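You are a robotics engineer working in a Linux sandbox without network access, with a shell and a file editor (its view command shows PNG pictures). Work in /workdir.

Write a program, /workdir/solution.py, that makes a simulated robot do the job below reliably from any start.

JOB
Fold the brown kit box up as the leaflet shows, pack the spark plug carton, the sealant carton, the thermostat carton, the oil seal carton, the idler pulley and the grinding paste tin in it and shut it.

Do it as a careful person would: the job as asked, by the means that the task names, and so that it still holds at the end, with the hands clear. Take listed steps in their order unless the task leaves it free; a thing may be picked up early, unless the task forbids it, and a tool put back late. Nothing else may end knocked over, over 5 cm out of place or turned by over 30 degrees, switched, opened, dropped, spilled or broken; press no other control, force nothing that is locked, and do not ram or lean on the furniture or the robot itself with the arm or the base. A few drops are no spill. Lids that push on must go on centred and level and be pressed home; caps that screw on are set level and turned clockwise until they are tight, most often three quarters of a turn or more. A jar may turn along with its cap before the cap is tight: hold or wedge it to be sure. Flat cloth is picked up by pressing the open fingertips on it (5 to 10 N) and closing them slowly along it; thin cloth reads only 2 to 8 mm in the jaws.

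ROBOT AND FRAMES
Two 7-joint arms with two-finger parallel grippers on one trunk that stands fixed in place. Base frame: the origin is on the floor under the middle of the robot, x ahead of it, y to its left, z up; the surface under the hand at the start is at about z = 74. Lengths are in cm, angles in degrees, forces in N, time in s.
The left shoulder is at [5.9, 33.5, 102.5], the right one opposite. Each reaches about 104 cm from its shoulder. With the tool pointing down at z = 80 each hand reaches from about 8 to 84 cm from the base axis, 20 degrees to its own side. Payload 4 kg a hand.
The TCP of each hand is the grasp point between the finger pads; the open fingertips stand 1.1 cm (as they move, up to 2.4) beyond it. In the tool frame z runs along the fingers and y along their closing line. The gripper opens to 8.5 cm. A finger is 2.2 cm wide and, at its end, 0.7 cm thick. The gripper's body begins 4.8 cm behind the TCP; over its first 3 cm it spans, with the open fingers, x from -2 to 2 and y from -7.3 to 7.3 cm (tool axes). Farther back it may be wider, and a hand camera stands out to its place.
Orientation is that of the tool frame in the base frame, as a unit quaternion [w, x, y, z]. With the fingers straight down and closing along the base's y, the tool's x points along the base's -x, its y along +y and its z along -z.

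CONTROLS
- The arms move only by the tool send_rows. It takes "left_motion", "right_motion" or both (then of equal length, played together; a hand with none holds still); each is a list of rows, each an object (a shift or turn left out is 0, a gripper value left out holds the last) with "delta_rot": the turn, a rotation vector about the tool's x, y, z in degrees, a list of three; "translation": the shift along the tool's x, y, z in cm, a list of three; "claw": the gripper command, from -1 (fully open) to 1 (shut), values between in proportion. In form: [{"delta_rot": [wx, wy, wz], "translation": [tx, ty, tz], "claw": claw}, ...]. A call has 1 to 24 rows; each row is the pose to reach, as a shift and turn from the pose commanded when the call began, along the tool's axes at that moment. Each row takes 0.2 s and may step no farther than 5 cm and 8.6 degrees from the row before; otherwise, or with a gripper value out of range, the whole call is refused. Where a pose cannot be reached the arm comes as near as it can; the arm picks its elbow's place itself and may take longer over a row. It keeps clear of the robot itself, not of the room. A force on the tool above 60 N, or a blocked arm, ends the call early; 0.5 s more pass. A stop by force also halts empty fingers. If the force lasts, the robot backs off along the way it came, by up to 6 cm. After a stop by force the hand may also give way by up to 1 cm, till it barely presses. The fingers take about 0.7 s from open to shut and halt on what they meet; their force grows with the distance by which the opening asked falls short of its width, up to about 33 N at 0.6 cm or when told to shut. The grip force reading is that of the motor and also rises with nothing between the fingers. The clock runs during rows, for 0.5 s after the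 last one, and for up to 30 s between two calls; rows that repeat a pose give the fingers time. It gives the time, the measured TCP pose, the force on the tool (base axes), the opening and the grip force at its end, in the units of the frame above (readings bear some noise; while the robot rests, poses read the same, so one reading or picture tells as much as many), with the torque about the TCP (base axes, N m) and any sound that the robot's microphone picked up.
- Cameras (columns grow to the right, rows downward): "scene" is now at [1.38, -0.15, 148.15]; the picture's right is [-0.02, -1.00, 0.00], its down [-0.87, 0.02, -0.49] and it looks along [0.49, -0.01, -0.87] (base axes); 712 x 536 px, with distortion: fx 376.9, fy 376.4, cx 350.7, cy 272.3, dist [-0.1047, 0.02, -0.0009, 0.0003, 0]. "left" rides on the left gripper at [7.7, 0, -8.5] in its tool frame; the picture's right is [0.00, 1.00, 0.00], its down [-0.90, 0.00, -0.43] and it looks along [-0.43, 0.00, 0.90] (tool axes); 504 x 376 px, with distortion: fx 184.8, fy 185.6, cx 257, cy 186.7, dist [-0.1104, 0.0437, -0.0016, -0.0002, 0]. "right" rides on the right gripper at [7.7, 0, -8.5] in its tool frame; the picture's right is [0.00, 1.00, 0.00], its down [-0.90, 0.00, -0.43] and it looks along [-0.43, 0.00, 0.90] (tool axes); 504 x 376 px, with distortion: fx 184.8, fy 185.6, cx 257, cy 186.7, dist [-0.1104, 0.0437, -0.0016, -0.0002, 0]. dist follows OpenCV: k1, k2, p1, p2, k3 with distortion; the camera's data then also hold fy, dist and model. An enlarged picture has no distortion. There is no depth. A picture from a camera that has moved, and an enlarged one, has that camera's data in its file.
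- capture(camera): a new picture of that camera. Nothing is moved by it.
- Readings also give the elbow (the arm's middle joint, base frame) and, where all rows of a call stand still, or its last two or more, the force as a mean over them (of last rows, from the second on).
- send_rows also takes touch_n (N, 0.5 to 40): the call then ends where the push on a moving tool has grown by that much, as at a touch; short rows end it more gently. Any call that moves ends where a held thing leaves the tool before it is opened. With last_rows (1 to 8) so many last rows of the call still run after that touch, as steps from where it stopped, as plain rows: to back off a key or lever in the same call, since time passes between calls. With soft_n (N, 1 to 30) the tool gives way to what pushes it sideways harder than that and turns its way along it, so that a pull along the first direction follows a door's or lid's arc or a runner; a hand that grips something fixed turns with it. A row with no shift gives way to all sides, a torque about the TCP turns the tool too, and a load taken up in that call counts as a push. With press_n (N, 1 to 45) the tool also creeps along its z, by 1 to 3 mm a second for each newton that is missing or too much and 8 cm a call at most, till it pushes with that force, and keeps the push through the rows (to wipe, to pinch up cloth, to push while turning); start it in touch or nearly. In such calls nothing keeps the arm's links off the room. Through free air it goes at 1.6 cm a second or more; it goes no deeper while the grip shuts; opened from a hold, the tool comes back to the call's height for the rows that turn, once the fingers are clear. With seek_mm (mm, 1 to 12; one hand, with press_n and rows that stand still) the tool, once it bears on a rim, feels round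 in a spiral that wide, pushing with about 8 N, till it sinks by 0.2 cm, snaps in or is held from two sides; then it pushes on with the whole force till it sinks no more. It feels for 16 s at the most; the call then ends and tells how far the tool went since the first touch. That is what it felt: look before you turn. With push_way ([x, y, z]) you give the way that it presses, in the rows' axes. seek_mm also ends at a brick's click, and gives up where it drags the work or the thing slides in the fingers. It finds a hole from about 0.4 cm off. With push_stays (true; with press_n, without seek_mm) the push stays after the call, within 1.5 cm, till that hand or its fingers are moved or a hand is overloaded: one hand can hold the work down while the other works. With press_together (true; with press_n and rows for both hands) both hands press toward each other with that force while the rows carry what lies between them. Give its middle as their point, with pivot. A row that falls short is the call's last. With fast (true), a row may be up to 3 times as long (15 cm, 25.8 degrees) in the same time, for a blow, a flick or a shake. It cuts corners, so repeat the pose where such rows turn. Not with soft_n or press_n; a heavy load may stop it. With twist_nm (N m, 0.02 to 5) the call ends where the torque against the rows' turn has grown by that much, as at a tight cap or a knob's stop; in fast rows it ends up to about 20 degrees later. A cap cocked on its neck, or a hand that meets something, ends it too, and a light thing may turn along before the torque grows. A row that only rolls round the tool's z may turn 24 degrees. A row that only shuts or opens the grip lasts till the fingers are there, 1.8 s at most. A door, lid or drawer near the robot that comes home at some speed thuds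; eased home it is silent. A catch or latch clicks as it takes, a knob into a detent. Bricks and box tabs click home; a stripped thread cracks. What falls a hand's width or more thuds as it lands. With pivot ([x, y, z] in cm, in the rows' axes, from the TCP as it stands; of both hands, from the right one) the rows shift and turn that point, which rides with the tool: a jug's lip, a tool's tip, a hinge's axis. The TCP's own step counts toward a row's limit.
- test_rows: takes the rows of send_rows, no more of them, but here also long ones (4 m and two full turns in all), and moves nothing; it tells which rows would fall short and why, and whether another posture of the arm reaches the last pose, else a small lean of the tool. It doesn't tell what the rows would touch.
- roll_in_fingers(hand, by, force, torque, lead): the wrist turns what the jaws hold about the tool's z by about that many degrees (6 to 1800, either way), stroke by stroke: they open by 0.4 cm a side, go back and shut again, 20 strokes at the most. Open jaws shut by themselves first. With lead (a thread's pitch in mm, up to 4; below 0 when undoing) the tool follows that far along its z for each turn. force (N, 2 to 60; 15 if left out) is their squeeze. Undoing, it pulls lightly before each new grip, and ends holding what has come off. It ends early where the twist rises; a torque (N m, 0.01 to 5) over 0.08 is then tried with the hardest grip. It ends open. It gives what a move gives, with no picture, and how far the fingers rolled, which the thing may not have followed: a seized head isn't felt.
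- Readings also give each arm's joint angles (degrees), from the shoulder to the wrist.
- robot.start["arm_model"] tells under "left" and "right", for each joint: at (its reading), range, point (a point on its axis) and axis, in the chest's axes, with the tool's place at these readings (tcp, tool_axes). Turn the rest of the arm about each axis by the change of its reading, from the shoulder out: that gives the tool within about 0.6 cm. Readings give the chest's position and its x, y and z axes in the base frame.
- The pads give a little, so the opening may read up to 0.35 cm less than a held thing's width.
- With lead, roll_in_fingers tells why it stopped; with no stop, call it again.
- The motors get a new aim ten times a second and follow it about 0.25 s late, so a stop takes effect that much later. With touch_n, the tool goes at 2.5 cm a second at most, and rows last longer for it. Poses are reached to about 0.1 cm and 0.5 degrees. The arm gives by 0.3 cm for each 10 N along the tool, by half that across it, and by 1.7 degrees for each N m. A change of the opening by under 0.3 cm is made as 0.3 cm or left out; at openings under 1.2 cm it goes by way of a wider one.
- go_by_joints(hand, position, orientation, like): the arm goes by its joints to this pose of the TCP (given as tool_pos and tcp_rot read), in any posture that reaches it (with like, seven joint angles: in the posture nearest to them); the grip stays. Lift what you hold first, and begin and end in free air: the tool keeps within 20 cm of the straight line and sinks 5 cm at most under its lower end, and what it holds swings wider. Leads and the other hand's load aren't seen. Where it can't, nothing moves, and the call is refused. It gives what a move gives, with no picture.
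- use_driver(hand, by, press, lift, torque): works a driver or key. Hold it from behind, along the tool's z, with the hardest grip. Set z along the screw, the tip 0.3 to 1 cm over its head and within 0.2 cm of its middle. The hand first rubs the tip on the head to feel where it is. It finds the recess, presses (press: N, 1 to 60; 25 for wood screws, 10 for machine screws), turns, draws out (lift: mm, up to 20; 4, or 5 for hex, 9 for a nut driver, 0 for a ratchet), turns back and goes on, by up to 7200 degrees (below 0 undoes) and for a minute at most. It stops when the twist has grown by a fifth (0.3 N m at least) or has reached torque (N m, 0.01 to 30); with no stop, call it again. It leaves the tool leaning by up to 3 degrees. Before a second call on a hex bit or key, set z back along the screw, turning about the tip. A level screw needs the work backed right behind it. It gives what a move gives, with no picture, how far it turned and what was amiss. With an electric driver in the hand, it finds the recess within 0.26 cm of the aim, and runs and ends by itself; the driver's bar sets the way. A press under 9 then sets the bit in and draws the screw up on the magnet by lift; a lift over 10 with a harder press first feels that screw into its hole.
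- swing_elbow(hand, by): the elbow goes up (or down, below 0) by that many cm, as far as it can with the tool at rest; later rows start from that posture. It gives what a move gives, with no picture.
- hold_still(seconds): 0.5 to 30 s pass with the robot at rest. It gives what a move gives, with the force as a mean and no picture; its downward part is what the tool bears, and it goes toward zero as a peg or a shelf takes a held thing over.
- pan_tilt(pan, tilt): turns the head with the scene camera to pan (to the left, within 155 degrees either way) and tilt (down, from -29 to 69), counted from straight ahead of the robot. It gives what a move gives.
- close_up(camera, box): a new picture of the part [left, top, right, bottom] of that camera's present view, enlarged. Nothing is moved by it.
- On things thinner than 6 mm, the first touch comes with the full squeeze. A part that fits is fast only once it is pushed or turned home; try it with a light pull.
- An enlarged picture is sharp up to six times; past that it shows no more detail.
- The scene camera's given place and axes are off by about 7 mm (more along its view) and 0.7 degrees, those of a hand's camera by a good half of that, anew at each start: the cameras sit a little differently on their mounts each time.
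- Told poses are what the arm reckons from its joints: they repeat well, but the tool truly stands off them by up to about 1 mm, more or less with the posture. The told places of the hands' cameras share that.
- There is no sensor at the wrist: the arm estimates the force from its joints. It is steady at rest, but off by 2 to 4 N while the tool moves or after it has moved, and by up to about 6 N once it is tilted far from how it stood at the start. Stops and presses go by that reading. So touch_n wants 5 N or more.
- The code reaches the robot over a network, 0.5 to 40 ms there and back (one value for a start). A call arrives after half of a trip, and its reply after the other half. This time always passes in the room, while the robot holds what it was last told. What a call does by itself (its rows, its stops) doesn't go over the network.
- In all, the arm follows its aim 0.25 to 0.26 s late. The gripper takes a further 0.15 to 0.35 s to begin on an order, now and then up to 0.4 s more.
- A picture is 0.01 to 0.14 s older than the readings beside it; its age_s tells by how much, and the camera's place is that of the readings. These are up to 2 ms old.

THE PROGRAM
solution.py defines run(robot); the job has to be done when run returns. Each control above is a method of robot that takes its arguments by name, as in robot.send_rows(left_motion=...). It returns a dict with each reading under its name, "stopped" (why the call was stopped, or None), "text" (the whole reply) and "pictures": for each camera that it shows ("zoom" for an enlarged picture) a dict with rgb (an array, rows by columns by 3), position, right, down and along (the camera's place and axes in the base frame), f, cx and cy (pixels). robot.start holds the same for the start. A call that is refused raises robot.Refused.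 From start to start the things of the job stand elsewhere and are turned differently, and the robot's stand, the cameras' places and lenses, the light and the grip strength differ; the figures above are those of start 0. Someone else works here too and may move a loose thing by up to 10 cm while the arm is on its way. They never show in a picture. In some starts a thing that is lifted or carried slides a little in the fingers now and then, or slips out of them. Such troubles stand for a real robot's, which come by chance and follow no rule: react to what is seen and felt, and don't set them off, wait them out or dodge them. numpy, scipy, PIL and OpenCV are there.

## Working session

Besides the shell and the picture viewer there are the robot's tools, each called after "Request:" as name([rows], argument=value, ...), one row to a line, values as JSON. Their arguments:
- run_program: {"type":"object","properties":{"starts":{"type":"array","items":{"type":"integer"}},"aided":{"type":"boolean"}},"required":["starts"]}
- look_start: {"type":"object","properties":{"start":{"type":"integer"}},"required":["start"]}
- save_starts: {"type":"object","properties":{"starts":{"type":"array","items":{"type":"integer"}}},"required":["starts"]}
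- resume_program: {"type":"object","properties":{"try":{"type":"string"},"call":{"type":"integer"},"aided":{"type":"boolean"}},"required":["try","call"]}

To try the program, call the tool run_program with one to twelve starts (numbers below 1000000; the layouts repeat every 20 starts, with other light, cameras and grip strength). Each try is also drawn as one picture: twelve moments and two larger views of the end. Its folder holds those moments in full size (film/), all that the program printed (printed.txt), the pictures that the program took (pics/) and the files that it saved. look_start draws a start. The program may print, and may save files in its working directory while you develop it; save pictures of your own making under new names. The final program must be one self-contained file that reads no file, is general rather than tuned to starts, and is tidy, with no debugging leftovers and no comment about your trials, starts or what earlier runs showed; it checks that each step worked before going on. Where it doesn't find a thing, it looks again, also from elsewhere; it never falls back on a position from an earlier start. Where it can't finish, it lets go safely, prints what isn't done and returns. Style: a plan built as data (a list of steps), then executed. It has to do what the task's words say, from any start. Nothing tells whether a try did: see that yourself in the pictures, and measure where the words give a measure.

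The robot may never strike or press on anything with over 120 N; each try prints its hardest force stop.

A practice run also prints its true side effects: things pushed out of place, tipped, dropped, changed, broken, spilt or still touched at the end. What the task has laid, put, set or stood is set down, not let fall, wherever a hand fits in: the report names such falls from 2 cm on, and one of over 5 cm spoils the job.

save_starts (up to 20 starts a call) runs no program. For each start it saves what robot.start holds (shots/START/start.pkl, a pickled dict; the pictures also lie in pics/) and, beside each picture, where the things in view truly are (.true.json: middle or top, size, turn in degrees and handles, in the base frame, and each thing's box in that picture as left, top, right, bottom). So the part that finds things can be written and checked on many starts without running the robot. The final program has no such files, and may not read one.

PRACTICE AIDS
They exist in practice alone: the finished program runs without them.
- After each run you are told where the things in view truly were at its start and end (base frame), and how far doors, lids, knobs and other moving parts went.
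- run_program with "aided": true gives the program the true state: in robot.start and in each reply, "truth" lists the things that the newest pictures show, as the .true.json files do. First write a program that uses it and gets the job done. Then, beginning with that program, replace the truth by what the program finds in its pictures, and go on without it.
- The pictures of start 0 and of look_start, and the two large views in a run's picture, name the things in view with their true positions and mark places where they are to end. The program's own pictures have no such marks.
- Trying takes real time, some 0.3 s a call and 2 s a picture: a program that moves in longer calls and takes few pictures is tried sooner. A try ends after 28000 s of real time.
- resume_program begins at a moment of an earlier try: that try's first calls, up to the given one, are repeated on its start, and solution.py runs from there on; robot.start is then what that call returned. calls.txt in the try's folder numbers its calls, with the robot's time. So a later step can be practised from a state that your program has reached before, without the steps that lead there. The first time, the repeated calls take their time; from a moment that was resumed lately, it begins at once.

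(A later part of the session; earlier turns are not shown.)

```bash
cd /workdir; cat src/e_ready.py src/f_fold.py
```

```text
# ---------------------------------------------------------------- getting ready

POSTURE = [-48, 50, -115, 106, -136, -98, 19]
# Where fingers come down beside the blank, in the box frame.
FINGER_ROOM = mirrored([(0, -22.5), (19, -10.5), (19, 0), (19, 10.5), (17.8, 23), (1.2, 36.8)])
BLANK = cKDTree(np.concatenate([along_outline(panel.outline, 0.7)[0] for panel in PANELS.values()]))


def turn_wrists(work):
    """Bring each arm that is not in it into the posture in which the hand can turn and lean freely."""
    def wrong(hand):
        return arms.now[hand + '_joint angles'][5] > 0

    arms = work.arms
    for hand in filter(wrong, HANDS):
        high = arms.aims[hand].shifted(Z * (104 - arms.aims[hand].tcp[2]))
        arms.move({hand: [high, Pose(vec(36, 28 * SIDE[hand], 104), high.axes, SHUT)]})
    for hand, (ahead, out) in product(HANDS, ((36, 28), (42, 31), (39, 24), (46, 28))):
        if wrong(hand):
            x, y, z, w = Rotation.from_matrix(upright(own_side(hand))).as_quat().tolist()
            with suppress(Trouble):
                arms.call('go_by_joints', hand=hand, position=[ahead, out * SIDE[hand], 104],
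                          orientation=[w, x, y, z], like=POSTURE)
            arms.settle(hand)
    if any(map(wrong, HANDS)):
        raise Trouble('a wrist has not turned over')


def find_blank(work):
    """Find the flat blank, and use it to learn how the three cameras truly sit."""
    work.arms.call('pan_tilt', pan=-5, tilt=54)
    work.arms.move({hand: [parked(hand)] for hand in HANDS})
    overview = work.view('scene')
    work.box = search_box(overview, Place(54, -10, 0), {}, 26, 54)
    views = [overview, work.close_view()]
    for camera, tips in ((own_side, {'left': (0, 25, 17), 'right': (0, -11, 17)}),
                         (lambda hand: -X, {'left': (-9, 19, 9), 'right': (-9, -12, 9)})):
        work.travel({hand: tip_at(work.box.world(tips[hand]), upright(camera(hand))) for hand in HANDS})
        views += [work.view(hand) for hand in HANDS]
    box, mounts, agreement = calibrate(views, work.box)
    if agreement < 0.35:
        raise Trouble('the cameras do not agree about the blank')
    work.box, work.mounts = box, mounts


def find_surroundings(work):
    """Find the table's edge and the leaflet."""
    view = work.survey()
    work.edge = find_table_edge(view, work.box)[1]
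    work.leaflet = find_leaflet(view, work.box)[1]
    slope = work.leaflet.axes() @ turn(Y, 27)
    work.arms.leaflet = Block(work.leaflet.world(0 * Z), slope, (0, -21.5, 0), (6, 21.5, 31))


def find_things(work):
    """See where the box and the six parts lie now."""
    view = work.survey()
    work.look()
    for name in PARTS:
        locate(work, name, view)


def edge_risk(work, place, point):
    """A panel is lifted from the table or from clear beyond its edge, but not from right at the edge."""
    overhang = -work.edge.local(place.world((*point, 0)))[0]
    return max(0, min(overhang + 3.2, 1.8 - overhang))


def leaflet_risk(work, place, points):
    x, y, _ = work.leaflet.local(place.world(np.c_[points, np.zeros(len(points))])).T
    gap = np.hypot(np.minimum(x, 0), np.maximum(np.abs(y) - 21, 0)) - np.maximum(x, 0) * (np.abs(y) < 21)
    return 0.3 * max(0, 3.5 - gap.min()) + 4 * max(0, 1.3 - gap.min())


def wall_risk(work, place, side):
    if side < 0:
        return 3 * edge_risk(work, place, (-16, 0))
    return leaflet_risk(work, place, [(19.5, 0)]) + 0.3 * max(0, place.x - 55)


def glide(start, end):
    """The places that the blank passes on its way."""
    count = int(start.away(end) / 1.5 + abs(end.yaw - start.yaw) / 3) + 1
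    return [Place(*p) for p in np.linspace(start, end, count + 1)]


def room_left(work, station, points):
    """How far these points on the table are from the blank's way and from the fingers' room."""
    flat = [place.local(points)[..., :2] for place in glide(work.box, station)]
    fingers = np.minimum(cKDTree(FINGER_ROOM).query(flat[-1])[0],
                         np.linalg.norm(flat[0] - (19 * work.first_side, 0), axis=-1))
    return np.minimum(BLANK.query(flat)[0].min(0) - 1.0, fingers - 2.6)


def in_the_way(work, station, slack=0.0):
    return [name for name, place in work.parts.items()
            if room_left(work, station, place.world(footprint(name, 1.6))).min() < -slack]


def choose_station(work):
    """Choose the wall that is raised first, and the place to which the blank is then moved by it."""
    def risk(place):
        floor = work.edge.local(place.world([(-10.65, -8, 0), (-10.65, 8, 0), (-11.4, 23, 0)]))[:, 0].min()
        return (3 * edge_risk(work, place, (-14.7, 23)) + 4 * max(0, 1.2 - floor)
                + (wall_risk(work, place, -1) if work.first_side > 0 else 0)
                + leaflet_risk(work, place, [(19.5, y) for y in range(-12, 13, 3)] + [(18.2, 23)])
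                + 0.5 * max(0, place.x - 55) + 0.3 * max(0, 44 - place.x)
                + 0.008 * (place.y + 9) ** 2 + 0.006 * place.yaw ** 2 + 0.01 * place.away(work.box))

    work.first_side = min((-1, 1), key=lambda side: wall_risk(work, work.box, side) + 0.2 * side)
    places = [Place(*p) for p in product(np.arange(39, 58, 0.5), range(-17, -1), range(-9, 10, 3))]
    least = np.inf
    for cost, place in sorted((risk(place), place) for place in places):
        if cost >= least:
            break
        cost += 0.6 * len(in_the_way(work, place))
        if cost < least:
            least, work.station = cost, place


def free_table(work, name):
    """Points of the table, and which of them are bare and out of the way once this part is lifted."""
    tones, points = work.overview.plan(Place(52, -5, 0), 0, 36, 66, 1.0)
    bare = neutral(tones) & (np.abs(warmth(tones)) < 0.13) & (tones[..., 1] > -0.6)
    bare &= work.overview.shows(work.overview.pixels(points))
    bare |= cKDTree(work.parts[name].world(footprint(name))).query(points)[0] < 3
    bare &= work.edge.local(points)[..., 0] > 0
    bare = cv2.erode(bare.astype(np.uint8), np.ones((3, 3)), borderValue=0) > 0
    return points, bare & (room_left(work, work.station, points) > 0.8)


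def free_spot(work, name, hand, grip):
    """The nearest free place for a part at which the hand has room to set it down."""
    place, outline, blocks = work.parts[name], footprint(name, 1.0), work.blocks(name)
    points, free = free_table(work, name)
    taken = cKDTree(points[~free])
    yaws = [yaw for yaw in place.yaw + np.arange(-90, 91, 15) if swing(hand, yaw + grip.bearing) <= 100]
    spots = [Place(x, y, yaw) for yaw in yaws for x, y, _ in points[free][
        taken.query(points[free][:, None] + outline @ turn(Z, yaw).T)[0].min(1) > 0.75]]
    spots.sort(key=lambda spot: spot.away(place) + 0.08 * abs(spot.yaw - place.yaw))
    for room, spot in product((3.2, 1.5), spots):
        rim, pose = spot.world(outline), grip_pose(work, name, grip, spot, 2.6)
        if (in_reach(hand, pose) and blocks[0].gap(rim) > 3 + room
                and all(block.gap(rim + Z) > room and block.gap(pose.body()) > 1 for block in blocks)):
            return spot
    raise Trouble(f'there is no free spot for the {name}')


def clear_the_way(work, slack=0.0):
    """Set aside the parts that lie where the blank or the fingers have to go."""
    for name in in_the_way(work, work.station, slack):
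        hand = nearer_hand(work, name)
        grip = sight(work, name, hand)
        level = grip._replace(side=0)
        spot = free_spot(work, name, hand, level)
        take(work, name, hand, grip)
        carry(work, name, hand, level, spot)
        sight(work, name, hand, level)
        work.stand_aside(hand)
    if in_the_way(work, work.station, slack):
        raise Trouble('a part is still in the way')

# ---------------------------------------------------------------- folding

WALLS = {-1: 'near wall', 1: 'far wall'}
LID = ('lid', 'flap', 'near wing', 'far wing')


def holding(hand, spot, z, lean=25):
    return at(*spot, z, upright(own_side(hand), own_side(hand), lean))


def leaning(angle, camera=-1):
    """Fingers that close along y, with the wrist leant toward the lid's side."""
    return turn(-X, angle) @ upright(camera * X)


def take_places(work, hand, first, spot, lean=25):
    """One hand goes to its first pose while the other comes to press the card down at a spot."""
    other, before = OTHER[hand], work.box
    work.travel({hand: first.shifted(Z * max(0, 9 - first.tip()[2])).placed(before),
                 other: holding(other, spot, 9, lean).placed(before)})
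    work.look()
    if work.box.away(before) > 2 or abs(work.box.yaw - before.yaw) > 8:
        raise Trouble('the box has been moved')
    work.move({hand: [first], other: [holding(other, spot, 1.5, lean)]}, step=2.0, touch_n=14)
    work.move({other: [holding(other, spot, z, lean) for z in (0.7, 0.1, -0.4, -0.9)]})
    if work.arms.force(other)[2] < 8:
        raise Trouble(f'the {other} hand does not bear on the card')


def check_grip(work, hand, name):
    if not 0.12 < work.arms.measured(hand).width < 0.7:
        raise Trouble(f'the {name} is not in the fingers')


def beside(name, camera):
    """Makes poses of the shut fingers by their distance out from a panel's hinge and their height."""
    panel = PANELS[name]
    hinge, out = vec(*panel.hinge, 0), vec(*panel.out, 0)
    return lambda r, z, tilt=0: tip_at(hinge + out * r + Z * z, turn(np.cross(out, Z), tilt) @ upright(camera))


def lift_edge(work, hand, pose, length, spot, top=44):
    """Lift a flat panel's edge by the friction of the fingertips."""
    edge = pose(length, 0).placed(work.box).tip()
    low = -0.1 if work.edge.local(edge)[0] < -0.5 else -0.6
    take_places(work, hand, pose(length + 1.6, 1.5, 8), spot)
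    inward = [pose(length + r, z, 8) for r, z in ((1.6, 0.3), (1.6, low), (0.66, low), (-0.14, low), (-0.94, low))]
    angles = (0, 3, 7, *np.linspace(12, top, 7), top, top, top)
    work.move({hand: inward + [pose(length * cos(a) - 0.94, length * sin(a), 8) for a in angles]})


def peel(work, hand, pose, length, spot, top=44):
    """Lift a flat panel's edge, then get the fingertips under it and push it up."""
    lift_edge(work, hand, pose, length, spot, top)
    under = [pose(length + r, z) for r, z in ((0.8, 3.5), (2.2, 1.4), (2, 0.1), (1, 0.1))]
    onward = [pose(length * cos(a) - 0.275 - 0.005 * a, 0.1 + length * (sin(a) - sin(15)))
              for a in (15, 20, 27, 35, 45, 58)]
    work.move({hand: under + onward})


def crease(work, hand, name, length, bend, spot, camera=None):
    """Fold a panel well past its place and keep it there a while, as it springs back."""
    pose, radius = beside(name, own_side(hand) if camera is None else camera), length - 1.05

    def bent(angle):
        return pose(radius * cos(angle) + 0.15 * sin(angle) + 0.66,
                    min(radius - 0.8, 0.15 + radius * sin(angle) - 0.15 * cos(angle)))

    peel(work, hand, pose, length, spot)
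    work.move({hand: [bent(a) for a in np.linspace(95, bend, 8)] + [bent(bend)] * 16})
    work.move({hand: [bent(a) for a in np.linspace(bend, 95, 4)[1:]] + [pose(2.2, length + 1.5)]})


def raise_side_wall(work, first):
    side = work.first_side if first else -work.first_side
    crease(work, 'right', WALLS[side], 5.35, 182, (-6 * side, 1))
    ears = [name for name, panel in PANELS.items() if panel.parent == WALLS[side]]
    work.confirm(WALLS[side], 89, 12, dict.fromkeys(ears, -35))
    work.loose.update(ears)


def move_blank(work, slack=0.6):
    """Take the blank by its standing wall and bring it to the station."""
    def grip(z, width):
        return at(10.65 * work.first_side, 0, z, upright(own_side('right')), width)

    if work.box.away(work.station) < slack and abs(work.box.yaw - work.station.yaw) < 3 * slack:
        return
    work.travel({'right': grip(9, 3.5).placed(work.box)})
    work.look()
    held = grip(2.6, SHUT)
    work.move({'right': [grip(9, 3.5), held.opened(3.5)] + [held] * 4})
    check_grip(work, 'right', 'wall')
    way = [held.shifted(0.4 * Z).placed(place) for place in glide(work.box, work.station)]
    work.arms.move({'right': way + [held.placed(work.station)] * 2})
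    work.box = work.station
    work.move({'right': [held.opened(3.5)] * 3 + [grip(9, 3.5)]})
    work.stand_aside('right')
    work.look()
    if work.box.away(work.station) > 1 or abs(work.box.yaw - work.station.yaw) > 3:
        raise Trouble('the blank is not at the station')


def fold_ear(work, hand, side):
    """Sweep the inner finger round a side wall's ear. Each hand does the ears of its own side."""
    end = SIDE[hand]

    def pose(out, along, width=4.2, z=2.0):
        return at(side * (10.65 + out + width / 2), end * (7.82 + along), z,
                  upright(own_side(hand), own_side(hand), 25), width)

    take_places(work, hand, pose(6, 1.5, 1.5), (0, -4 * end))
    sweep = [pose(*point) for point in (
        (5, 2.8, 2.4), (4, 3.8, 3.3), (2.7, 4.9), (1.4, 5.4), (0.2, 5.4), (-1, 5, 4.2, 1.8), (-1.9, 4.2, 4.2, 1.8),
        (-2.6, 3.2), (-3.1, 1.85, 4.2, 2.3), (-3.1, 0.6, 4.2, 2.5), (-3.1, -0.6, 3.7, 2.3), (-2.8, -1.7, 3.1),
        (-2.1, -2.7, 2.4), (-1.7, -3.1, 1.85))]
    work.move({hand: sweep + sweep[-1:] * 10})
    work.move({hand: [pose(-3, -2.2), pose(-3.2, -1.5), pose(-3.2, 1), pose(-3.2, 3), pose(-3.2, 5, 4.2, 8)]})
    work.confirm(f"{'near' if side < 0 else 'far'} {'front' if end < 0 else 'back'} ear", 88, 25)


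def straddle(y, z, width, lean, x=4.5):
    """The right hand open across the front wall, given by the tip of its outer finger."""
    return at(x, y + width / 2 * cos(lean), z + width / 2 * sin(lean), turn(X, lean) @ upright(X), width)


def raise_front_wall(work):
    """Stand the inner wall up, take it in the fingers and swing the front wall up by it."""
    def pose(r, z, tilt=0):
        return beside('inner wall', X)(r - 0.33, z, tilt)

    def grip(angle, lean, width, along=3.0, back=0.0):
        return at(0, -back - 8.15 - 5.97 * cos(angle) + along * sin(lean), 0.2 + 5.97 * sin(angle) + along * cos(lean),
                  leaning(lean, 1), width)

    peel(work, 'right', pose, 5.35, (0, 3.5), top=50)
    push = [pose(r, z) for r, z in ((0.5, 3.6), (-1.5, 3.4), (-3, 2.6), (-3, 2.6), (-3, 2.6), (-1, 3.6), (1.5, 6.5))]
    work.move({'right': push + [grip(0, 0, 7.5, 7, 1.7)] * 3 + [grip(0, 0, 7.5, 2.6, 1.7)] + [grip(0, 0, SHUT)] * 6})
    check_grip(work, 'right', 'inner wall')
    work.move({'right': [grip(a, 0.2 * a, SHUT) for a in (6, 14, 24, 36, 48, 60, 72, 84, 84, 84, 84, 84)]})
    work.angles.update({'front wall': 50, 'wall top': 45, 'inner wall': 45})
    work.loose.update(('front wall', 'wall top', 'inner wall'))
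    work.arms.clicks = 0
    away = [grip(84, 17, 4)] * 3 + [grip(70, 14, 4, 5), grip(60, 10, 4, 7.5), at(0, -18.5, 12, upright(X), 4)]
    work.move({'right': away + [straddle(-19, 6, 5, 58), straddle(-17, 3.5, 5, 58)]})


def latch_front_wall(work):
    """Roll the inner wall over the ears, then press on the top and squeeze till its tabs click in."""
    def pinch(width, z=1.5):
        return at(4.5, -8.3 + max(width, 0.93) / 2, z, upright(X), width)

    def press(z, y=-7.9):
        return at(-6.5, y, z, upright(Y, unit(vec(-0.5, 1, 0)), 32))

    work.move({'right': [straddle(-12, 3.7, 5, 58), straddle(-10, 4.3, 5, 58)]
               + [straddle(-8.3, 4.5, width, 58) for width in (5, 4.5, 4, 3.5, 3.2, 3.2)]})
    work.move({'right': [straddle(-8.3, *key) for key in (
        (4.3, 2.8, 45), (4.0, 2.4, 30), (3.6, 2.1, 15), (3.0, 2.1, 0), (2.0, 2.1, 0), (1.5, 2.1, 0))]})
    work.move({'left': [holding('left', spot, z) for spot, z in (((0, 3.5), 1), ((-2, 4), 8), ((-6.5, 4), 8))]})
    work.arms.settle('left')
    work.move({'left': [press(z) for z in (8.5, 7, 6.2, 5.0, 4.2, 3.5, 3.5)]})
    for _ in range(6):
        work.move({'right': [pinch(1.5)] * 3 + [pinch(SHUT)] * 5})
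        work.move({'right': [pinch(1.5)] * 4})
        if work.arms.clicks >= 2:
            break
    work.move({'left': [press(8), press(9, 4)]})
    work.move({'right': [pinch(2.4)] * 3 + [pinch(4, 3), pinch(4, 8)]})


def close_front(work):
    if work.angles.get('front wall', 0) < 30:
        raise_front_wall(work)
    else:
        take_places(work, 'right', straddle(-17, 3.5, 5, 58), (0, 3.5))
    latch_front_wall(work)
    work.confirm('front wall', 90, 9, {'wall top': 85, 'inner wall': 95})
    if work.arms.clicks < 2:
        raise Trouble('the tabs have not clicked in')


def on_lid(back, lid, along, inward, x=0.0):
    """A point by its distance along the lid from the hinge, and off the lid's inner face."""
    return vec(x, 8.16 + 5.32 * cos(back) + along * cos(back + lid) - inward * sin(back + lid),
               0.15 + 5.32 * sin(back) + along * sin(back + lid) + inward * cos(back + lid))


def fold_back_wall(work):
    """Swing the back wall upright by the flap's edge, then lay the lid back for its wings to be folded.

    A light pull keeps the lid's own hinge straight.
    """
    def grip(angle, width=SHUT, lean=42, back=0.0):
        axes = leaning(min(lean, 90 - angle))
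        return tip_at(on_lid(angle, 0, 15.25 + min(0.3, angle / 40), 0) - 2 * axes[:, 2] + back * Y, axes, width)

    pose, clear = beside('flap', -X), grip(15, 3.2)
    lift_edge(work, 'left', pose, 4.35, (0, 16.5))
    work.move({'left': [pose(5.2, 3.5), pose(6.5, 4)]})
    work.angles['flap'] = 19
    work.loose.update(LID)
    take_places(work, 'left', grip(0, 3.2, 30, 3.5), (2, 1.5), lean=18)
    work.move({'left': [grip(0, 3.2, back=back) for back in (2, 1, 0)] + [grip(0)] * 4})
    check_grip(work, 'left', 'flap')
    work.move({'left': [grip(a) for a in (3, *range(8, 93, 7), 92)]})
    work.move({'left': [grip(a) for a in np.linspace(85, 0, 13)] + [grip(0)] * 11})
    work.move({'left': [grip(8), grip(15)] + [clear] * 3 + [clear.shifted(-5 * clear.axes[:, 2])]})
    work.angles['back wall'] = work.confirm('back wall', 15, 9)
    work.loose.add('back wall')


def fold_wing(work, side):
    name = 'near wing' if side < 0 else 'far wing'
    crease(work, 'left', name, 4.5, 170, (-4 * side, 21.5))
    work.confirm(name, 93, 11)


def fold_flap(work):
    crease(work, 'left', 'flap', 4.35, 115, (0, 16.5), camera=-X)
    work.angles['flap'] = work.confirm('flap', 64, 25)


def steady(z, y=-7.35):
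    """The right hand over the front wall's top, which it presses to keep the tray in place."""
    return at(0, y, z, leaning(-55, 1))


def raise_lid(work, least=7.5):
    """A lid that lies too low for the fingers to get under it is swung up by a wing till its crease sets."""
    def grip(angle, width=SHUT, inward=1.9):
        axes = turn(vec(0, cos(angle), sin(angle)), 4) @ turn(-X, 25 - 0.62 * angle) @ upright(Y)
        return tip_at(on_lid(angle, 0, 8.5, inward, -10.3 + 0.06 * inward), axes, width)

    def measure(rest, slack):
        work.angles['back wall'] = work.confirm('back wall', rest, slack)
        work.loose.add('back wall')
        return work.angles['back wall']

    low = least if work.angles.get('lid') else measure(10, 90)
    if low >= least:
        return
    work.travel({'left': grip(low, 3, 6.5).placed(work.box), 'right': steady(9).placed(work.box)})
    work.look()
    work.move({'left': [grip(low, 3, 6.5), grip(low, 3)] + [grip(low)] * 4,
               'right': [steady(z) for z in (9, 7, 6, 5.1)]})
    check_grip(work, 'left', 'wing')
    work.move({'left': [grip(a) for a in np.linspace(low + 3, 78, 12)] + [grip(78)] * 12})
    work.move({'left': [grip(78, 3)] * 3 + [grip(72, 3, 5), grip(66, 3, 9), at(-10, 12, 26, upright(Y)),
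                                            at(0, 34, 22, upright(Y))]})
    measure(27, 19.5)


def check_shut(work):
    """Card must cover the tray, and none may hide the table beyond the far wall's top as the head sees it."""
    view = work.close_view()
    over, beyond = work.box.world(level_grid(5.6, 8, 6, 0.25)), work.box.world(level_grid(5.6, 0.5, 6, 0.25) + 12.3 * X)
    ground = beyond + (beyond - view.eye()) * 5.6 / (view.eye() - beyond)[..., 2:]
    covered, hidden = (view.read(view.pixels(points), view.card) > 0.5 for points in (over, beyond))
    if np.mean(covered) < 0.85 or np.mean(hidden & on_table(work, ground)) > 0.15:
        raise Trouble('the lid stands open')


def shut_lid(work):
    """The left hand swings the lid over and presses it home; the right one tucks the flap in."""
    def push(back, lid, along=11):
        return tip_at(on_lid(back, lid, along, -0.5), leaning(50 - 0.3 * lid))

    def tuck(lid, flap, along=2.3):
        point = on_lid(90, lid, 15.25 + along * cos(flap) + 0.15 * sin(flap), along * sin(flap) - 0.15 * cos(flap))
        return tip_at(point + vec(0, -0.38, -0.54), leaning(-55, 1))

    work.travel({'left': at(0, 34, 10, leaning(45)).placed(work.box), 'right': steady(9).placed(work.box)})
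    work.look()
    work.loose.update(LID)
    work.move({'left': [at(0, 33, 4, leaning(45)), at(0, 31, 0.8, leaning(48))],
               'right': [steady(z) for z in (9, 7, 6, 5.3)]})
    if work.angles.get('lid'):
        # Once its own hinge is creased the lid is pushed at its root, or the wings would jam on the ears.
        work.move({'left': [push(a, 45, 0.8) for a in range(36, 93, 8)] + [push(92, 50, d) for d in (0.8, 3, 7, 11)]})
    else:
        work.move({'left': [at(0, y, 0.8, leaning(48)) for y in (29, 27.3)]}, touch_n=12)
        work.move({'left': [push(a, 0, 13.3) for a in range(8, 45, 6)]})
        work.move({'left': [push(52, 0, 12)] + [push(a, 0) for a in (60, 68, 76, 84, 90)]
                   + [push(90, a) for a in (10, 20, 30, 36, 42, 48)]})
    work.angles.update({'back wall': 50, 'lid': 49})
    work.move({'right': [steady(7, -9), steady(7, -14), steady(11.5, -14)]})
    work.move({'left': [push(90, a) for a in (56, 64, 69, 69)]})
    work.move({'right': [tuck(69, 20, 3), tuck(69, 50, 3)] + [tuck(69, a) for a in (70, 90, 105, 115, 115)]})
    work.move({'left': [push(90, a) for a in (72, 75, 78, 80, 80)],
               'right': [tuck(a, 115) for a in (71, 73, 75, 77, 77)]})
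    work.move({'right': [tuck(77, 115).shifted(vec(0, -2, 0.3)), steady(9, -15)]})
    work.move({'left': [push(90, a) for a in (84, 88, 91)] + [push(90, 93)] * 15})
    work.move({'left': [push(90, 93).shifted(Z * z) for z in (0.5, 1, 2, 4, 8)]})
    work.stand_aside(*HANDS)
    check_shut(work)
    work.angles['back wall'] = 89
    work.loose.clear()
    work.confirm('lid', 92, 6, {'flap': 87})
```

```bash
cd /workdir; cat src/g_pack.py
```

```text
# ---------------------------------------------------------------- packing

# A grip in a part's own frame: the hand camera's bearing, the lean about the closing line, the
# lean across it, the shift toward the camera, the fingertips' height and the opening to spare.
Grip = namedtuple('Grip', 'bearing lean side shift depth spare')
# A part is set down at the first point of its track, then slid along it; the fingers close across.
Slot = namedtuple('Slot', 'across shift track')
EMPTY = 1.2
SLOTS = {
    'spark plug carton': Slot('x', 0, [(-4.2, 1), (-6.3, 3.1)]),
    'sealant carton': Slot('y', 1.8, [(3.4, 3.3), (3.4, 5.95)]),
    'thermostat carton': Slot('x', 0, [(3.8, -1), (6.1, 1.6)]),
    'oil seal carton': Slot('x', 0, [(0, -3.4), (0.4, -4.15), (6.4, -4.15), (6.4, -3.85)]),
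    'idler pulley': Slot('x', 0, [(-1.2, -3.6), (-2.2, -4.05), (-6.1, -4.05), (-6.1, -3.9)]),
    'grinding paste tin': Slot('y', 0, [(-0.3, -0.6)])}


def in_box(work, place):
    x, y, _ = work.box.local(place.world(0 * Z))
    return bool(work.angles.get('front wall')) and abs(x) < 10 and abs(y) < 7.5


def grip_pose(work, name, grip, place, spare=None):
    """The hand on a part that lies at this place; with no opening to spare it is shut."""
    width = PARTS[name].width
    axes = turn(Z, grip.bearing) @ upright(X)
    tip = axes[:, 0] * grip.shift + Z * (grip.depth + CARD * in_box(work, place))
    axes = turn(axes[:, 1], grip.lean) @ turn(axes[:, 0], grip.side) @ axes
    return tip_at(tip, axes, width).opened(SHUT if spare is None else min(WIDE, width + spare)).placed(place)


def hover(work, name, grip):
    pose = grip_pose(work, name, grip, work.parts[name], WIDE)
    return pose.shifted(-8.5 * pose.axes[:, 2])


def nearer_hand(work, name):
    return 'left' if work.box.local(work.parts[name].world(0 * Z))[1] > 6 else 'right'


def shifts(part):
    """A long carton can also be held near an end, clear of what lies beside it."""
    return (0, 1.8, -1.8, 3.5, -3.5) if part.length > part.width else (0,)


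def choose_grip(work, name, hand):
    """The most upright grip that is within reach, holds the part well and leaves room for the hand, if any."""
    part, place, blocks = PARTS[name], work.parts[name], work.blocks(name)
    period = 15 if part.band is None else 90 if part.length == part.width else 180
    options = []
    for bearing, lean, side, shift, spare in product(
            range(0, 360, period), range(-30, 31, 6), range(-18, 19, 6), shifts(part), (2.6, 1.4, 0.8)):
        swung, slope = swing(hand, place.yaw + bearing), abs(sin(side))
        depth = max(min(1.0, part.height / 3), slope * (part.width / 2 + 1) + 0.15)
        hold = part.height - depth - slope * part.width / 2
        if swung <= 100 and hold > 0.3:
            cost = (0.002 * swung + 0.03 * abs(lean) + 0.06 * abs(side) + 3 * max(0, 0.9 - hold)
                    + 0.2 * abs(shift - SLOTS[name].shift) + 0.35 * (2.6 - spare) ** 2)
            options.append((cost, Grip(bearing, lean, side, shift, depth, spare)))
    best = (np.inf, None)
    for cost, grip in sorted(options):
        if cost >= best[0]:
            break
        poses = [grip_pose(work, name, grip, place, spare) for spare in (grip.spare, 0)]
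        if in_reach(hand, poses[0]) and work.arms.leaflet.gap(poses[0].body()) > 0.3:
            gap = min(block.gap(pose.body()) for block in blocks for pose in poses)
            best = min(best, (cost + 3 * max(0, 1 - gap) + 10 * max(0, -gap), grip))
    return best[1]


def room_round(work, name, shift=0 * Z):
    """How far a part, shifted by so much, is from all else. The open lid counts as pressed down."""
    rim = work.parts[name].world(footprint(name) + 1.5 * Z) + shift
    return min(block.gap(rim) for block in work.blocks(name, lid_down=True))


def stretch(work, name, shift=0 * Z):
    """How far a part, shifted by so much, lies beyond the easy reach of the nearer hand."""
    return np.hypot(*(work.parts[name].world(0 * Z) + shift - SHOULDERS[nearer_hand(work, name)])[:2]) - 76


def shifts_round(*lengths):
    return [length * vec(cos(a), sin(a), 0) for length, a in product(lengths, range(0, 360, 30))]


def draw(work, name, way, lean=0, behind=0.0):
    """Press the shut fingers on a part, so far behind its middle, and draw it over the table."""
    place, hand = work.parts[name], nearer_hand(work, name)
    spot = place.world(Z * (PARTS[name].height - 0.5)) - behind * unit(way)
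    top = tip_at(spot, upright(own_side(hand), own_side(hand), lean))
    work.travel({hand: top.shifted(7 * Z)})
    work.arms.lower(hand, top, 7)
    start = work.arms.aims[hand]
    work.arms.move({hand: [start] * 5 + [start.shifted(way)]}, step=0.7, press_n=10,
                   push_way=(-Z @ start.axes).tolist())
    work.arms.settle(hand)
    work.arms.move({hand: [work.arms.aims[hand].shifted(2 * Z)]})
    work.parts[name] = Place(*(place.world(0 * Z) + way)[:2], place.yaw)


def draw_near(work, name):
    """Draw a part that lies too far for a grip toward the robot, past all else."""
    def cost(way):
        room = min(room_round(work, name, share * way) for share in (0.25, 0.5, 0.75, 1))
        return max(0, stretch(work, name, way)) + 6 * max(0, 2 - room) + 0.1 * np.linalg.norm(way)

    # The wrist leans away from the leaflet. A narrow part would roll over if pressed in its middle.
    draw(work, name, min(shifts_round(4, 7, 10, 13), key=cost), lean=15, behind=1.3)


def on_table(work, points):
    """Which points are neither before the table's edge nor behind the leaflet."""
    behind, along, _ = np.moveaxis(work.leaflet.local(points), -1, 0)
    return ((behind < 0) | (np.abs(along) > 21)) & (work.edge.local(points)[..., 0] > -1)


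def lookalikes(work, name):
    """The places of the other parts that can be taken for this one. Only cartons differ plainly in colour."""
    return [place for other, place in work.parts.items()
            if other != name and not (PARTS[name].band and PARTS[other].band)]


def underside(part):
    """A part that lies face down shows no band and no print, and of its rings only a bore."""
    if part.band:
        return part._replace(band=part.colour, marks={})
    return part._replace(marks={r: colour for r, colour in part.marks.items() if colour == DARK}, likeness=0.6)


def spot_part(work, view, name, near, span, surer=0.0):
    """Look for a part that lies flat in a view, and note its place. Tells whether it was there."""
    def allowed(points):
        off = [np.hypot(points[..., 0] - place.x, points[..., 1] - place.y) > 3 for place in ruled_out]
        return (span <= 5) | (on_table(work, points) & np.all(off, 0))

    def match(face):
        score, place = find_part(view, face, near, span, CARD * in_box(work, near), allowed)
        return score - face.likeness, place

    faces, ruled_out = [PARTS[name]], work.vacant[name]
    if name in work.fumbled:
        faces, ruled_out = faces + [underside(PARTS[name])], ruled_out + lookalikes(work, name)
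    margin, place = max(map(match, faces))
    if margin > surer:
        work.parts[name] = place
    return margin > surer


def locate(work, name, view=None):
    """Search the table for a part: with the scene camera, then from elsewhere with the hands' cameras."""
    if spot_part(work, view or work.survey(), name, Place(58, -8, 0), 66):
        return
    for x, y in ((0, 0), (0, 35), (0, -30), (18, 35), (18, -30), (0, 52), (0, -45)):
        hand = 'left' if y > 0 else 'right'
        goal = at(x, y, 22, upright(own_side(hand)), WIDE).placed(work.box)
        work.travel({hand: goal, OTHER[hand]: parked(OTHER[hand])})
        if spot_part(work, work.view(hand), name, Place(*goal.tcp[:2], 0), 28):
            return
    raise Trouble(f'the {name} is not to be seen')


def sight(work, name, hand, grip=None):
    """Bring a hand over a part and measure the part's place with its camera. Gives a grip for it."""
    work.suspect = (name, True)
    for count in range(5):
        aimed, grip = work.parts[name], grip or choose_grip(work, name, hand)
        if not grip or (count < 2 and stretch(work, name) > 5):
            draw_near(work, name)
            grip = None
            continue
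        work.travel({hand: hover(work, name, grip)})
        view = work.view(hand)
        seen = spot_part(work, view, name, aimed, 3) or spot_part(work, view, name, aimed, 14)
        if not seen:
            work.vacant[name] = [aimed]
            locate(work, name)
        grip = choose_grip(work, name, hand)
        if seen and grip and work.parts[name].away(aimed) < 2.5:
            work.suspect = None
            return grip
    raise Trouble(f'the {name} does not lie still within reach')


def look_inside(work, *names):
    """Measure the places of the box and of parts in it, from where no wall hides them."""
    work.travel({'right': at(0, 5, 11, upright(-Y), WIDE).placed(work.box)})
    work.look()
    view = work.view('right')
    for name in names:
        # Close neighbours spoil the likeness, so less of it will do where the part is known to lie.
        searches = ((work.parts[name], 3, -0.05), (work.box, 12), (work.parts[name], 0, -0.17))
        if not any(spot_part(work, view, name, *search) for search in searches):
            locate(work, name)
        if not in_box(work, work.parts[name]):
            raise Trouble(f'the {name} is not in the box')


def take(work, name, hand, grip, slack=0.45):
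    """Come down round a part, gently, and shut the fingers on it and on nothing else. Gives their opening."""
    part, around = PARTS[name], grip_pose(work, name, grip, work.parts[name], grip.spare)
    work.arms.move({hand: [around.shifted(-height * around.axes[:, 2]) for height in (8.5, 3.2, 3.2)]})
    work.held = (name, hand, around.opened(SHUT))
    work.arms.lower(hand, around, slack)
    work.arms.move({hand: [work.arms.aims[hand].opened(SHUT)] * 2})
    width = work.arms.measured(hand).width
    # Less than the card's thickness is allowed for, and more only where the fingers stand aslant.
    excess = 0.22 + part.height * abs(sin(grip.side))
    if not any(-0.4 < width - size < excess for size in (part.width, part.height) if part.width - size < slack + 0.2):
        raise Trouble(f'the fingers hold {width:.1f} cm, which is not the {name}')
    return width


def let_go(work, hand, spare):
    pose = work.arms.aims[hand].opened(work.arms.measured(hand).width + spare)
    work.arms.move({hand: [pose] * 3 + [pose.shifted(-5 * pose.axes[:, 2])]})
    work.held = None


def carry(work, name, hand, grip, goal, slack=1.2):
    """Bring the held part to a place, with the hand as in this grip, and set it down."""
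    end = grip_pose(work, name, grip, goal)
    way = [work.arms.aims[hand].shifted(Z)] + work.route(hand, end.shifted((3.3 + slack) * Z))
    work.arms.move({hand: way}, step=3.0, carrying=True)
    if work.arms.measured(hand).width < EMPTY:
        raise Trouble(f'the {name} has slipped out')
    work.arms.lower(hand, end, slack, carrying=True)
    work.parts[name] = goal
    let_go(work, hand, 1.5)


def slot_place(work, name, hand, point, bearing):
    """The place of a part that is held at this bearing, at a point of its track."""
    camera = 90 * SIDE[hand] if SLOTS[name].across == 'x' else 180
    return Place(*work.box.world((*point, 0))[:2], work.box.yaw + camera - bearing)


def slide_grip(work, name):
    """A grip high on a part in the box, so that the knuckles clear the walls."""
    part = PARTS[name]
    bearing = wrapped(slot_place(work, name, 'right', (0, 0), 0).yaw - work.parts[name].yaw)
    if part.band:
        period = 90 if part.length == part.width else 180
        bearing = period * round(bearing / period)
    return Grip(bearing, 0, 0, SLOTS[name].shift, min(1.6, part.height - 0.7), 1.4)


def pack(work, name):
    """Carry a part into the box, then slide it to its place there with the right hand."""
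    track = SLOTS[name].track
    if not in_box(work, work.parts[name]):
        hand = nearer_hand(work, name)
        grip = sight(work, name, hand)
        work.look()
        level = grip._replace(lean=np.clip(grip.lean, -18, 24), side=0, depth=min(1.0, PARTS[name].height / 3))
        take(work, name, hand, grip)
        carry(work, name, hand, level, slot_place(work, name, hand, track[0], grip.bearing))
        work.stand_aside('left')
    for tolerance in (0.6, 0.6, 1.0):
        look_inside(work, name)
        grip = slide_grip(work, name)
        places = [slot_place(work, name, 'right', point, grip.bearing) for point in track]
        short = work.parts[name].away(places[-1])
        if short < tolerance:
            return work.stand_aside('right')
        take(work, name, 'right', grip)
        ahead = places[1:] if short > 1.5 and len(places) > 1 else places[-1:]
        way = [grip_pose(work, name, grip, place).shifted(0.1 * Z) for place in ahead]
        work.arms.move({'right': way}, step=1.0, carrying=True)
        work.parts[name] = places[-1]
        let_go(work, 'right', 0.85)
    raise Trouble(f'the {name} does not stay in its place')


def check_contents(work):
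    look_inside(work, *SLOTS)
    work.stand_aside('right')


def pack_the_rest(work):
    """Look closely at each part that seems not to be in the box, and pack it if that is so."""
    for name in SLOTS:
        if not in_box(work, work.parts[name]):
            sight(work, name, nearer_hand(work, name))
            work.stand_aside(*HANDS)
        if not in_box(work, work.parts[name]):
            pack(work, name)
```

```bash
cd /workdir; cat src/g_right.py src/h_run.py
```

```text
# ---------------------------------------------------------------- parts that have tumbled

def on_card(work, points):
    """Which points are over the tray or over its open lid."""
    x, y, _ = np.moveaxis(work.box.local(points), -1, 0)
    return (np.abs(x) < 10) & (y > -7.3) & (y < 27)


def look_down(work, name, outward=0.0):
    """A view from straight above a part's place, where its height does not shift it."""
    hand = nearer_hand(work, name)
    tip = work.parts[name].world(19 * Z) + (outward - 7.7) * own_side(hand)
    work.travel({hand: tip_at(tip, upright(own_side(hand)), WIDE), OTHER[hand]: parked(OTHER[hand])})
    return work.view(hand)


def spot_patch(work, view, name, span):
    """Look for a part's colours in a view, and note their place. Gives the size of the patch, if any."""
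    near, others = work.parts[name], lookalikes(work, name)
    patches = [(place, size) for place, size in find_patches(view, PARTS[name], near, span, partial(on_card, work))
               if on_table(work, place.world(0 * Z)) and all(place.away(other) > 2.4 for other in others)]
    work.parts[name], size = min(patches, key=lambda patch: patch[0].away(near), default=(near, None))
    return size


def draw_clear(work, name):
    """Draw a part away from what it lies against, if there is room. Tells whether it did."""
    way = max(shifts_round(2, 4), key=partial(room_round, work, name))
    if not room_round(work, name) < 1.5 < room_round(work, name, way):
        return False
    if work.angles.get('back wall') and nearer_hand(work, name) == 'left' and on_card(work, work.parts[name].world(Z)):
        # The tray is held down, or it would come along with a part on its lid.
        work.travel({'right': steady(12, -5.5).placed(work.box)})
        work.move({'right': [steady(8, -5.5), steady(5.3)]})
    draw(work, name, way)
    return True


def lay_flat(work, name, size):
    """Take a part as it lies, and set it down on a free spot; one that is on edge is tipped over there."""
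    def cost(grip):
        across = grip.bearing % 180 > 0
        poses = [grip_pose(work, name, grip, place, spare) for spare in (grip.spare, size[across] - part.width)]
        gap = min(block.gap(pose.body()) for block in blocks for pose in poses)
        return (10 * max(0, 0.3 - gap) + 0.6 * abs(grip.depth - middle) + 0.03 * abs(grip.lean) + 0.2 * abs(grip.shift)
                + across - 0.3 * (poses[0].width - poses[1].width) + 20 * (not in_reach(hand, poses[0])))

    part, place, hand = PARTS[name], work.parts[name], nearer_hand(work, name)
    # A part's weight presses the open lid down.
    blocks = work.blocks(name, lid_down=on_card(work, place.world(footprint(name))).any() and not in_box(work, place))
    middle = (part.width if size[0] < part.height + 0.7 else part.height) / 2
    options = product(range(0, 360, 90), (-18, 0, 18), shifts(part), (1, 1.6, 2.4, 3.2, 4.8), (1.2, 3.6))
    grip = min((Grip(bearing, lean, 0, shift, depth, size[bearing % 180 > 0] + spare - part.width)
                for bearing, lean, shift, depth, spare in options
                if size[bearing % 180 > 0] < WIDE - 1 and swing(hand, place.yaw + bearing) <= 100), key=cost)
    work.travel({hand: hover(work, name, grip)})
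    if take(work, name, hand, grip, 3.5) < part.width - 1.2:
        work.parts[name], level = place._replace(yaw=180), Grip(0, 0, 50 * SIDE[hand], grip.shift, 2.5, 0)
    else:
        level = grip._replace(depth=0.6)
    carry(work, name, hand, level, free_spot(work, name, hand, level), 4.5)


def right_part(work):
    """See how the part lies that was last fumbled, and lay it flat and free if it is not."""
    if not work.suspect:
        return
    (name, misfit), work.suspect = work.suspect, None
    work.fumbled[name] += 1
    if work.angles.get('back wall'):
        work.loose.update(LID)
    for count in range(4):
        work.survey()
        work.look()
        view = look_down(work, name, 8)
        if not (spot_part(work, view, name, work.parts[name], 16) or spot_patch(work, view, name, 25)):
            return
        if stretch(work, name) > 5:
            return draw_near(work, name)
        view = look_down(work, name)
        flat = spot_part(work, view, name, work.parts[name], 3, 0.08)
        if flat and count < 2 and draw_clear(work, name):
            continue
        # Off the bare table a part that looks flat may yet lean: it is taken now for one, now for the other.
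        bare = not on_card(work, work.parts[name].world(0 * Z)) and room_round(work, name) > 0.3
        if flat and not misfit and (bare or work.fumbled[name] % 2 == 0):
            return
        size = (PARTS[name].width, PARTS[name].length) if flat else spot_patch(work, view, name, 9)
        if not size:
            return
        lay_flat(work, name, size)
        misfit = False

# ---------------------------------------------------------------- the plan

# A step that fails is tried again after its repairs.
Step = namedtuple('Step', 'name skill arguments repairs', defaults=[(), ()])
TRIES = 6
FAULTS = (Trouble, ValueError, IndexError, cv2.error)
PLAN_ANEW = (find_things, choose_station, clear_the_way)
BRING_BACK = (find_things, partial(clear_the_way, slack=0.7), partial(move_blank, slack=1.8))
PLAN = [
    Step('find the blank', find_blank),
    Step('find the table edge and the leaflet', find_surroundings),
    Step('find the parts', find_things),
    Step('choose where to fold', choose_station),
    Step('clear the way', clear_the_way),
    Step('raise the first side wall', raise_side_wall, (True,), PLAN_ANEW),
    Step('find the parts again', find_things),
    Step('clear the way again', clear_the_way),
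    Step('move the blank', move_blank, (), (find_things, clear_the_way)),
    Step('raise the second side wall', raise_side_wall, (False,), BRING_BACK),
    Step('fold the far front ear in', fold_ear, ('right', 1), BRING_BACK),
    Step('fold the near front ear in', fold_ear, ('right', -1), BRING_BACK),
    Step('fold the far back ear in', fold_ear, ('left', 1), BRING_BACK),
    Step('fold the near back ear in', fold_ear, ('left', -1), BRING_BACK),
    Step('roll the front wall over the ears', close_front, (), BRING_BACK),
    Step('fold the back wall up', fold_back_wall, (), BRING_BACK),
    Step('fold the near wing', fold_wing, (-1,), BRING_BACK),
    Step('fold the far wing', fold_wing, (1,), BRING_BACK),
    Step('fold the flap', fold_flap, (), BRING_BACK),
    *(Step(f'pack the {name}', pack, (name,)) for name in SLOTS),
    Step('see that all is packed', check_contents, (), (pack_the_rest,)),
    Step('see that the near wing still stands', Work.confirm, ('near wing', 93, 11), (partial(fold_wing, side=-1),)),
    Step('see that the far wing still stands', Work.confirm, ('far wing', 93, 11), (partial(fold_wing, side=1),)),
    Step('see that the flap still stands', Work.confirm, ('flap', 64, 25), (fold_flap,)),
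    Step('see that the lid can be got under', raise_lid),
    Step('shut the lid', shut_lid, (), (partial(raise_lid, least=20),))]


def recover(work):
    """Put back what is still held, let go of the card, and bring the hands clear."""
    arms = work.arms
    arms.call('hold_still', seconds=1)
    arms.settle(*HANDS)
    if work.held:
        (name, hand, start), work.held = work.held, None
        pose = arms.measured(hand)
        gripped, lifted = pose.width > EMPTY and arms.aims[hand].width == SHUT, pose.tcp[2] > start.tcp[2] + 1
        work.suspect = (name, gripped and not lifted)
        if gripped and lifted:
            work.travel({hand: start.shifted(3.5 * Z)})
            arms.lower(hand, start, 3)
        work.parts[name] = Place(*arms.measured(hand).tip()[:2], 0)
    for hand in HANDS:
        pose = arms.measured(hand)
        if pose.width > 0.12:
            pose = pose.opened(min(WIDE, pose.width + 1.5))
        arms.move({hand: [pose] * 3 + [pose.shifted(Z * max(0, TABLE + 12 - pose.tip()[2]))]})
    if work.box:
        work.stand_aside(*HANDS)


def attempt(work, step):
    for repairs in [()] + [step.repairs] * (TRIES - 1):
        try:
            for skill in (turn_wrists, right_part, *repairs):
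                skill(work)
            step.skill(work, *step.arguments)
            return True
        except FAULTS as fault:
            print(f'{step.name}: {fault}')
        try:
            recover(work)
        except FAULTS as fault:
            print(f'clearing the hands: {fault}')
    return False


def run(robot):
    work = Work(robot)
    for number, step in enumerate(PLAN):
        if not attempt(work, step):
            print('Not done:', '; '.join(left.name for left in PLAN[number:]))
            return
    print('The box is folded, packed and shut.')
```

```bash
cd /workdir; for s in 348 349 351 357; do echo == $s; grep -n -i -B3 -A3 "fingers hold\|slip\|touch\|held thing" runs/113_start$s/log.txt | cut -c1-220 | head -50; done
```

```text
== 348
51-    hinge 30 near back ear true 89.5 seen 86.0 | nfe=88 ffe=87
52-#14 roll the front wall over the ears call 87 t=201
53-    look 32 agree 0.98 moved [-0.   -0.    0.01] err [-0.04 -0.12 -0.15]
54:    99 234s FW=90 wt=30 iw=128 nbe=89 fw=87 ffe=90 fbe=87 |l tip[-0.3  3.6  2.1] F[-2.  1. -1.] w0.00 stopped in row 2 (right hand): the held thing left the tool; the commanded pose is now the
55-    105 245s FW=90 wt=82 iw=97 nw=89 nfe=90 nbe=89 fw=89 ffe=90 |r tip[ 4.5 -7.8  1.5] F[ 2. -3. -1.] w1.57 heard: click, click 
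56-    look 33 agree 1.00 moved [ 0.23 -0.    1.14] err [-0.01 -0.12 -0.43]
57-    hinge 33 front wall true 89.5 seen 87.5 | FW=90 wt=82 iw=97 nfe=90 ffe=90
--
96-    look 55 agree 0.88 moved [-0.    0.    0.03] err [ 0.03 -0.13 -0.14]
97-      held 187 [ 0.1 -6.6 -0.1] yaw 1 tilt 0 w5.43 [-2.  0.  0.]
98-      held 188 [ 0.1 -6.6 -0.5] yaw 1 tilt 0 w0.00 [-2. -0.  0.]
99:!! pack the sealant carton: the fingers hold 0.0 cm, which is not the sealant carton
100-    look 57 agree 0.99 moved [-0.01 -0.02  0.11] err [ 0.02 -0.15  0.01]
101-    part 58 sealant True score 0.80 at [75.7 24.9] err [ 0.2 -0.2  0. ] z1.1 tilt 0
102-    part 59 sealant True score 0.82 at [75.7 24.9] err [ 0.2 -0.2  0. ] z1.1 tilt 0
== 349
135-    look 69 agree 0.98 moved [ 0.01  0.   -0.01] err [-0.07 -0.17 -0.11]
136-      held 241 [4.7 5.2 0.3] yaw -3 tilt 0 w7.40 [-1.  1.  1.]
137-      held 242 [ 4.7  5.1 -0.6] yaw -3 tilt 0 w0.00 [-1.  1.  1.]
138:!! pack the oil seal carton: the fingers hold 0.0 cm, which is not the oil seal carton
139-    look 71 agree 0.98 moved [-0.01  0.01  0.04] err [-0.08 -0.16 -0.17]
140-    part 72 oil sea True score 0.83 at [ 39.5 -51. ] err [-0.1 -0.1 -1. ] z0.9 tilt 0
141-    part 73 oil sea True score 0.84 at [ 39.4 -51. ] err [-0.2 -0.1  0. ] z0.9 tilt 0
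== 351
52-    hinge 30 near back ear true 87.2 seen 90.5 | nfe=90 ffe=88
53-#14 roll the front wall over the ears call 87 t=208
54-    look 32 agree 1.00 moved [ 0.02 -0.    0.01] err [0.02 0.08 0.11]
55:    98 240s FW=87 wt=8 iw=120 nbe=87 fw=87 ffe=89 fbe=87 |r tip[ 4.5 -7.3  4.4] F[-0. -3.  0.] w2.31 stopped in row 6 (right hand): the held thing left the tool; the commanded pose is now the
56:    99 241s FW=90 wt=15 iw=132 nbe=87 fw=88 ffe=90 fbe=87 |l tip[0.4 3.6 0.7] F[-2.  1.  2.] w0.00 |r tip[ 4.6 -7.1  3.3] F[-1. -1.  2.] w2.24 stopped in row 4 (right hand): the held thing left the tool; the commanded
57:    101 244s FW=90 wt=24 iw=132 nw=88 nfe=90 nbe=87 fw=88 ffe=90 |l tip[-6.5  3.9  7.8] F[ 0. -1. -2.] w0.00 stopped in row 4 (right hand): the held thing left the tool; the commanded pose is now the
58-    107 255s FW=90 wt=83 iw=96 nw=89 nfe=90 nbe=87 fw=89 ffe=90 |r tip[ 4.5 -7.8  1.5] F[ 0. -6.  3.] w1.61 heard: click, click 
59-    look 33 agree 1.00 moved [-0.08  0.23  1.86] err [-0.07  0.01 -0.02]
60-    hinge 33 front wall true 89.5 seen 89.0 | FW=90 wt=83 iw=96 nfe=90 ffe=90
--
99-    look 55 agree 0.96 moved [-0.03 -0.   -0.  ] err [-0.04 -0.03  0.24]
100-      held 189 [-7.2  6.2  0. ] yaw 0 tilt 0 w5.43 [-0.  0. -0.]
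101-      held 190 [-7.2  6.1 -0.3] yaw 0 tilt 0 w0.00 [-0.  1. -0.]
102:!! pack the sealant carton: the fingers hold 0.0 cm, which is not the sealant carton
103-    look 57 agree 1.00 moved [-0.    0.01  0.18] err [-0.04 -0.03  0.42]
104-    part 58 sealant True score 0.78 at [80.8 19.1] err [-0.1  0.1  0. ] z1.1 tilt 0
105-    part 59 sealant True score 0.80 at [80.8 19.1] err [-0.1  0.1  0. ] z1.1 tilt 0
== 357
15-    part 10 spark p True score 0.76 at [57.6 33.7] err [ 0.1  0.  -1. ] z1.2 tilt 0
16-      held 23 [ 0.1 -0.1  0.3] yaw 1 tilt 0 w7.25 [-0. -1.  0.]
17-      held 24 [ 0.   0.  -0.3] yaw 0 tilt 0 w4.60 [-0. -1.  0.]
18:    25 60s  |l tip[-10.3  36.    9. ] F[-0. -1. -3.] w0.85 stopped in row 5 (left hand): the held thing left the tool; the commanded pose is now the 
19-      held 25 [ 0.4 -0.3  7.8] yaw 0 tilt 0 w0.85 [-1. -0. -3.]
20:!! clear the way: stopped in row 5 (left hand): the held thing left the tool; the commanded pose is now the measured one
21-    look 12 agree 0.99 moved [ 0. -0.  0.] err [ 0.04 -0.03 -0.1 ]
22-    part 13 spark p True score 0.66 at [57.5 33.9] err [-0.1 -0.   0. ] z1.2 tilt 0
23-    part 14 spark p True score 0.79 at [57.5 33.9] err [-0.1 -0.   0. ] z1.2 tilt 0
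```

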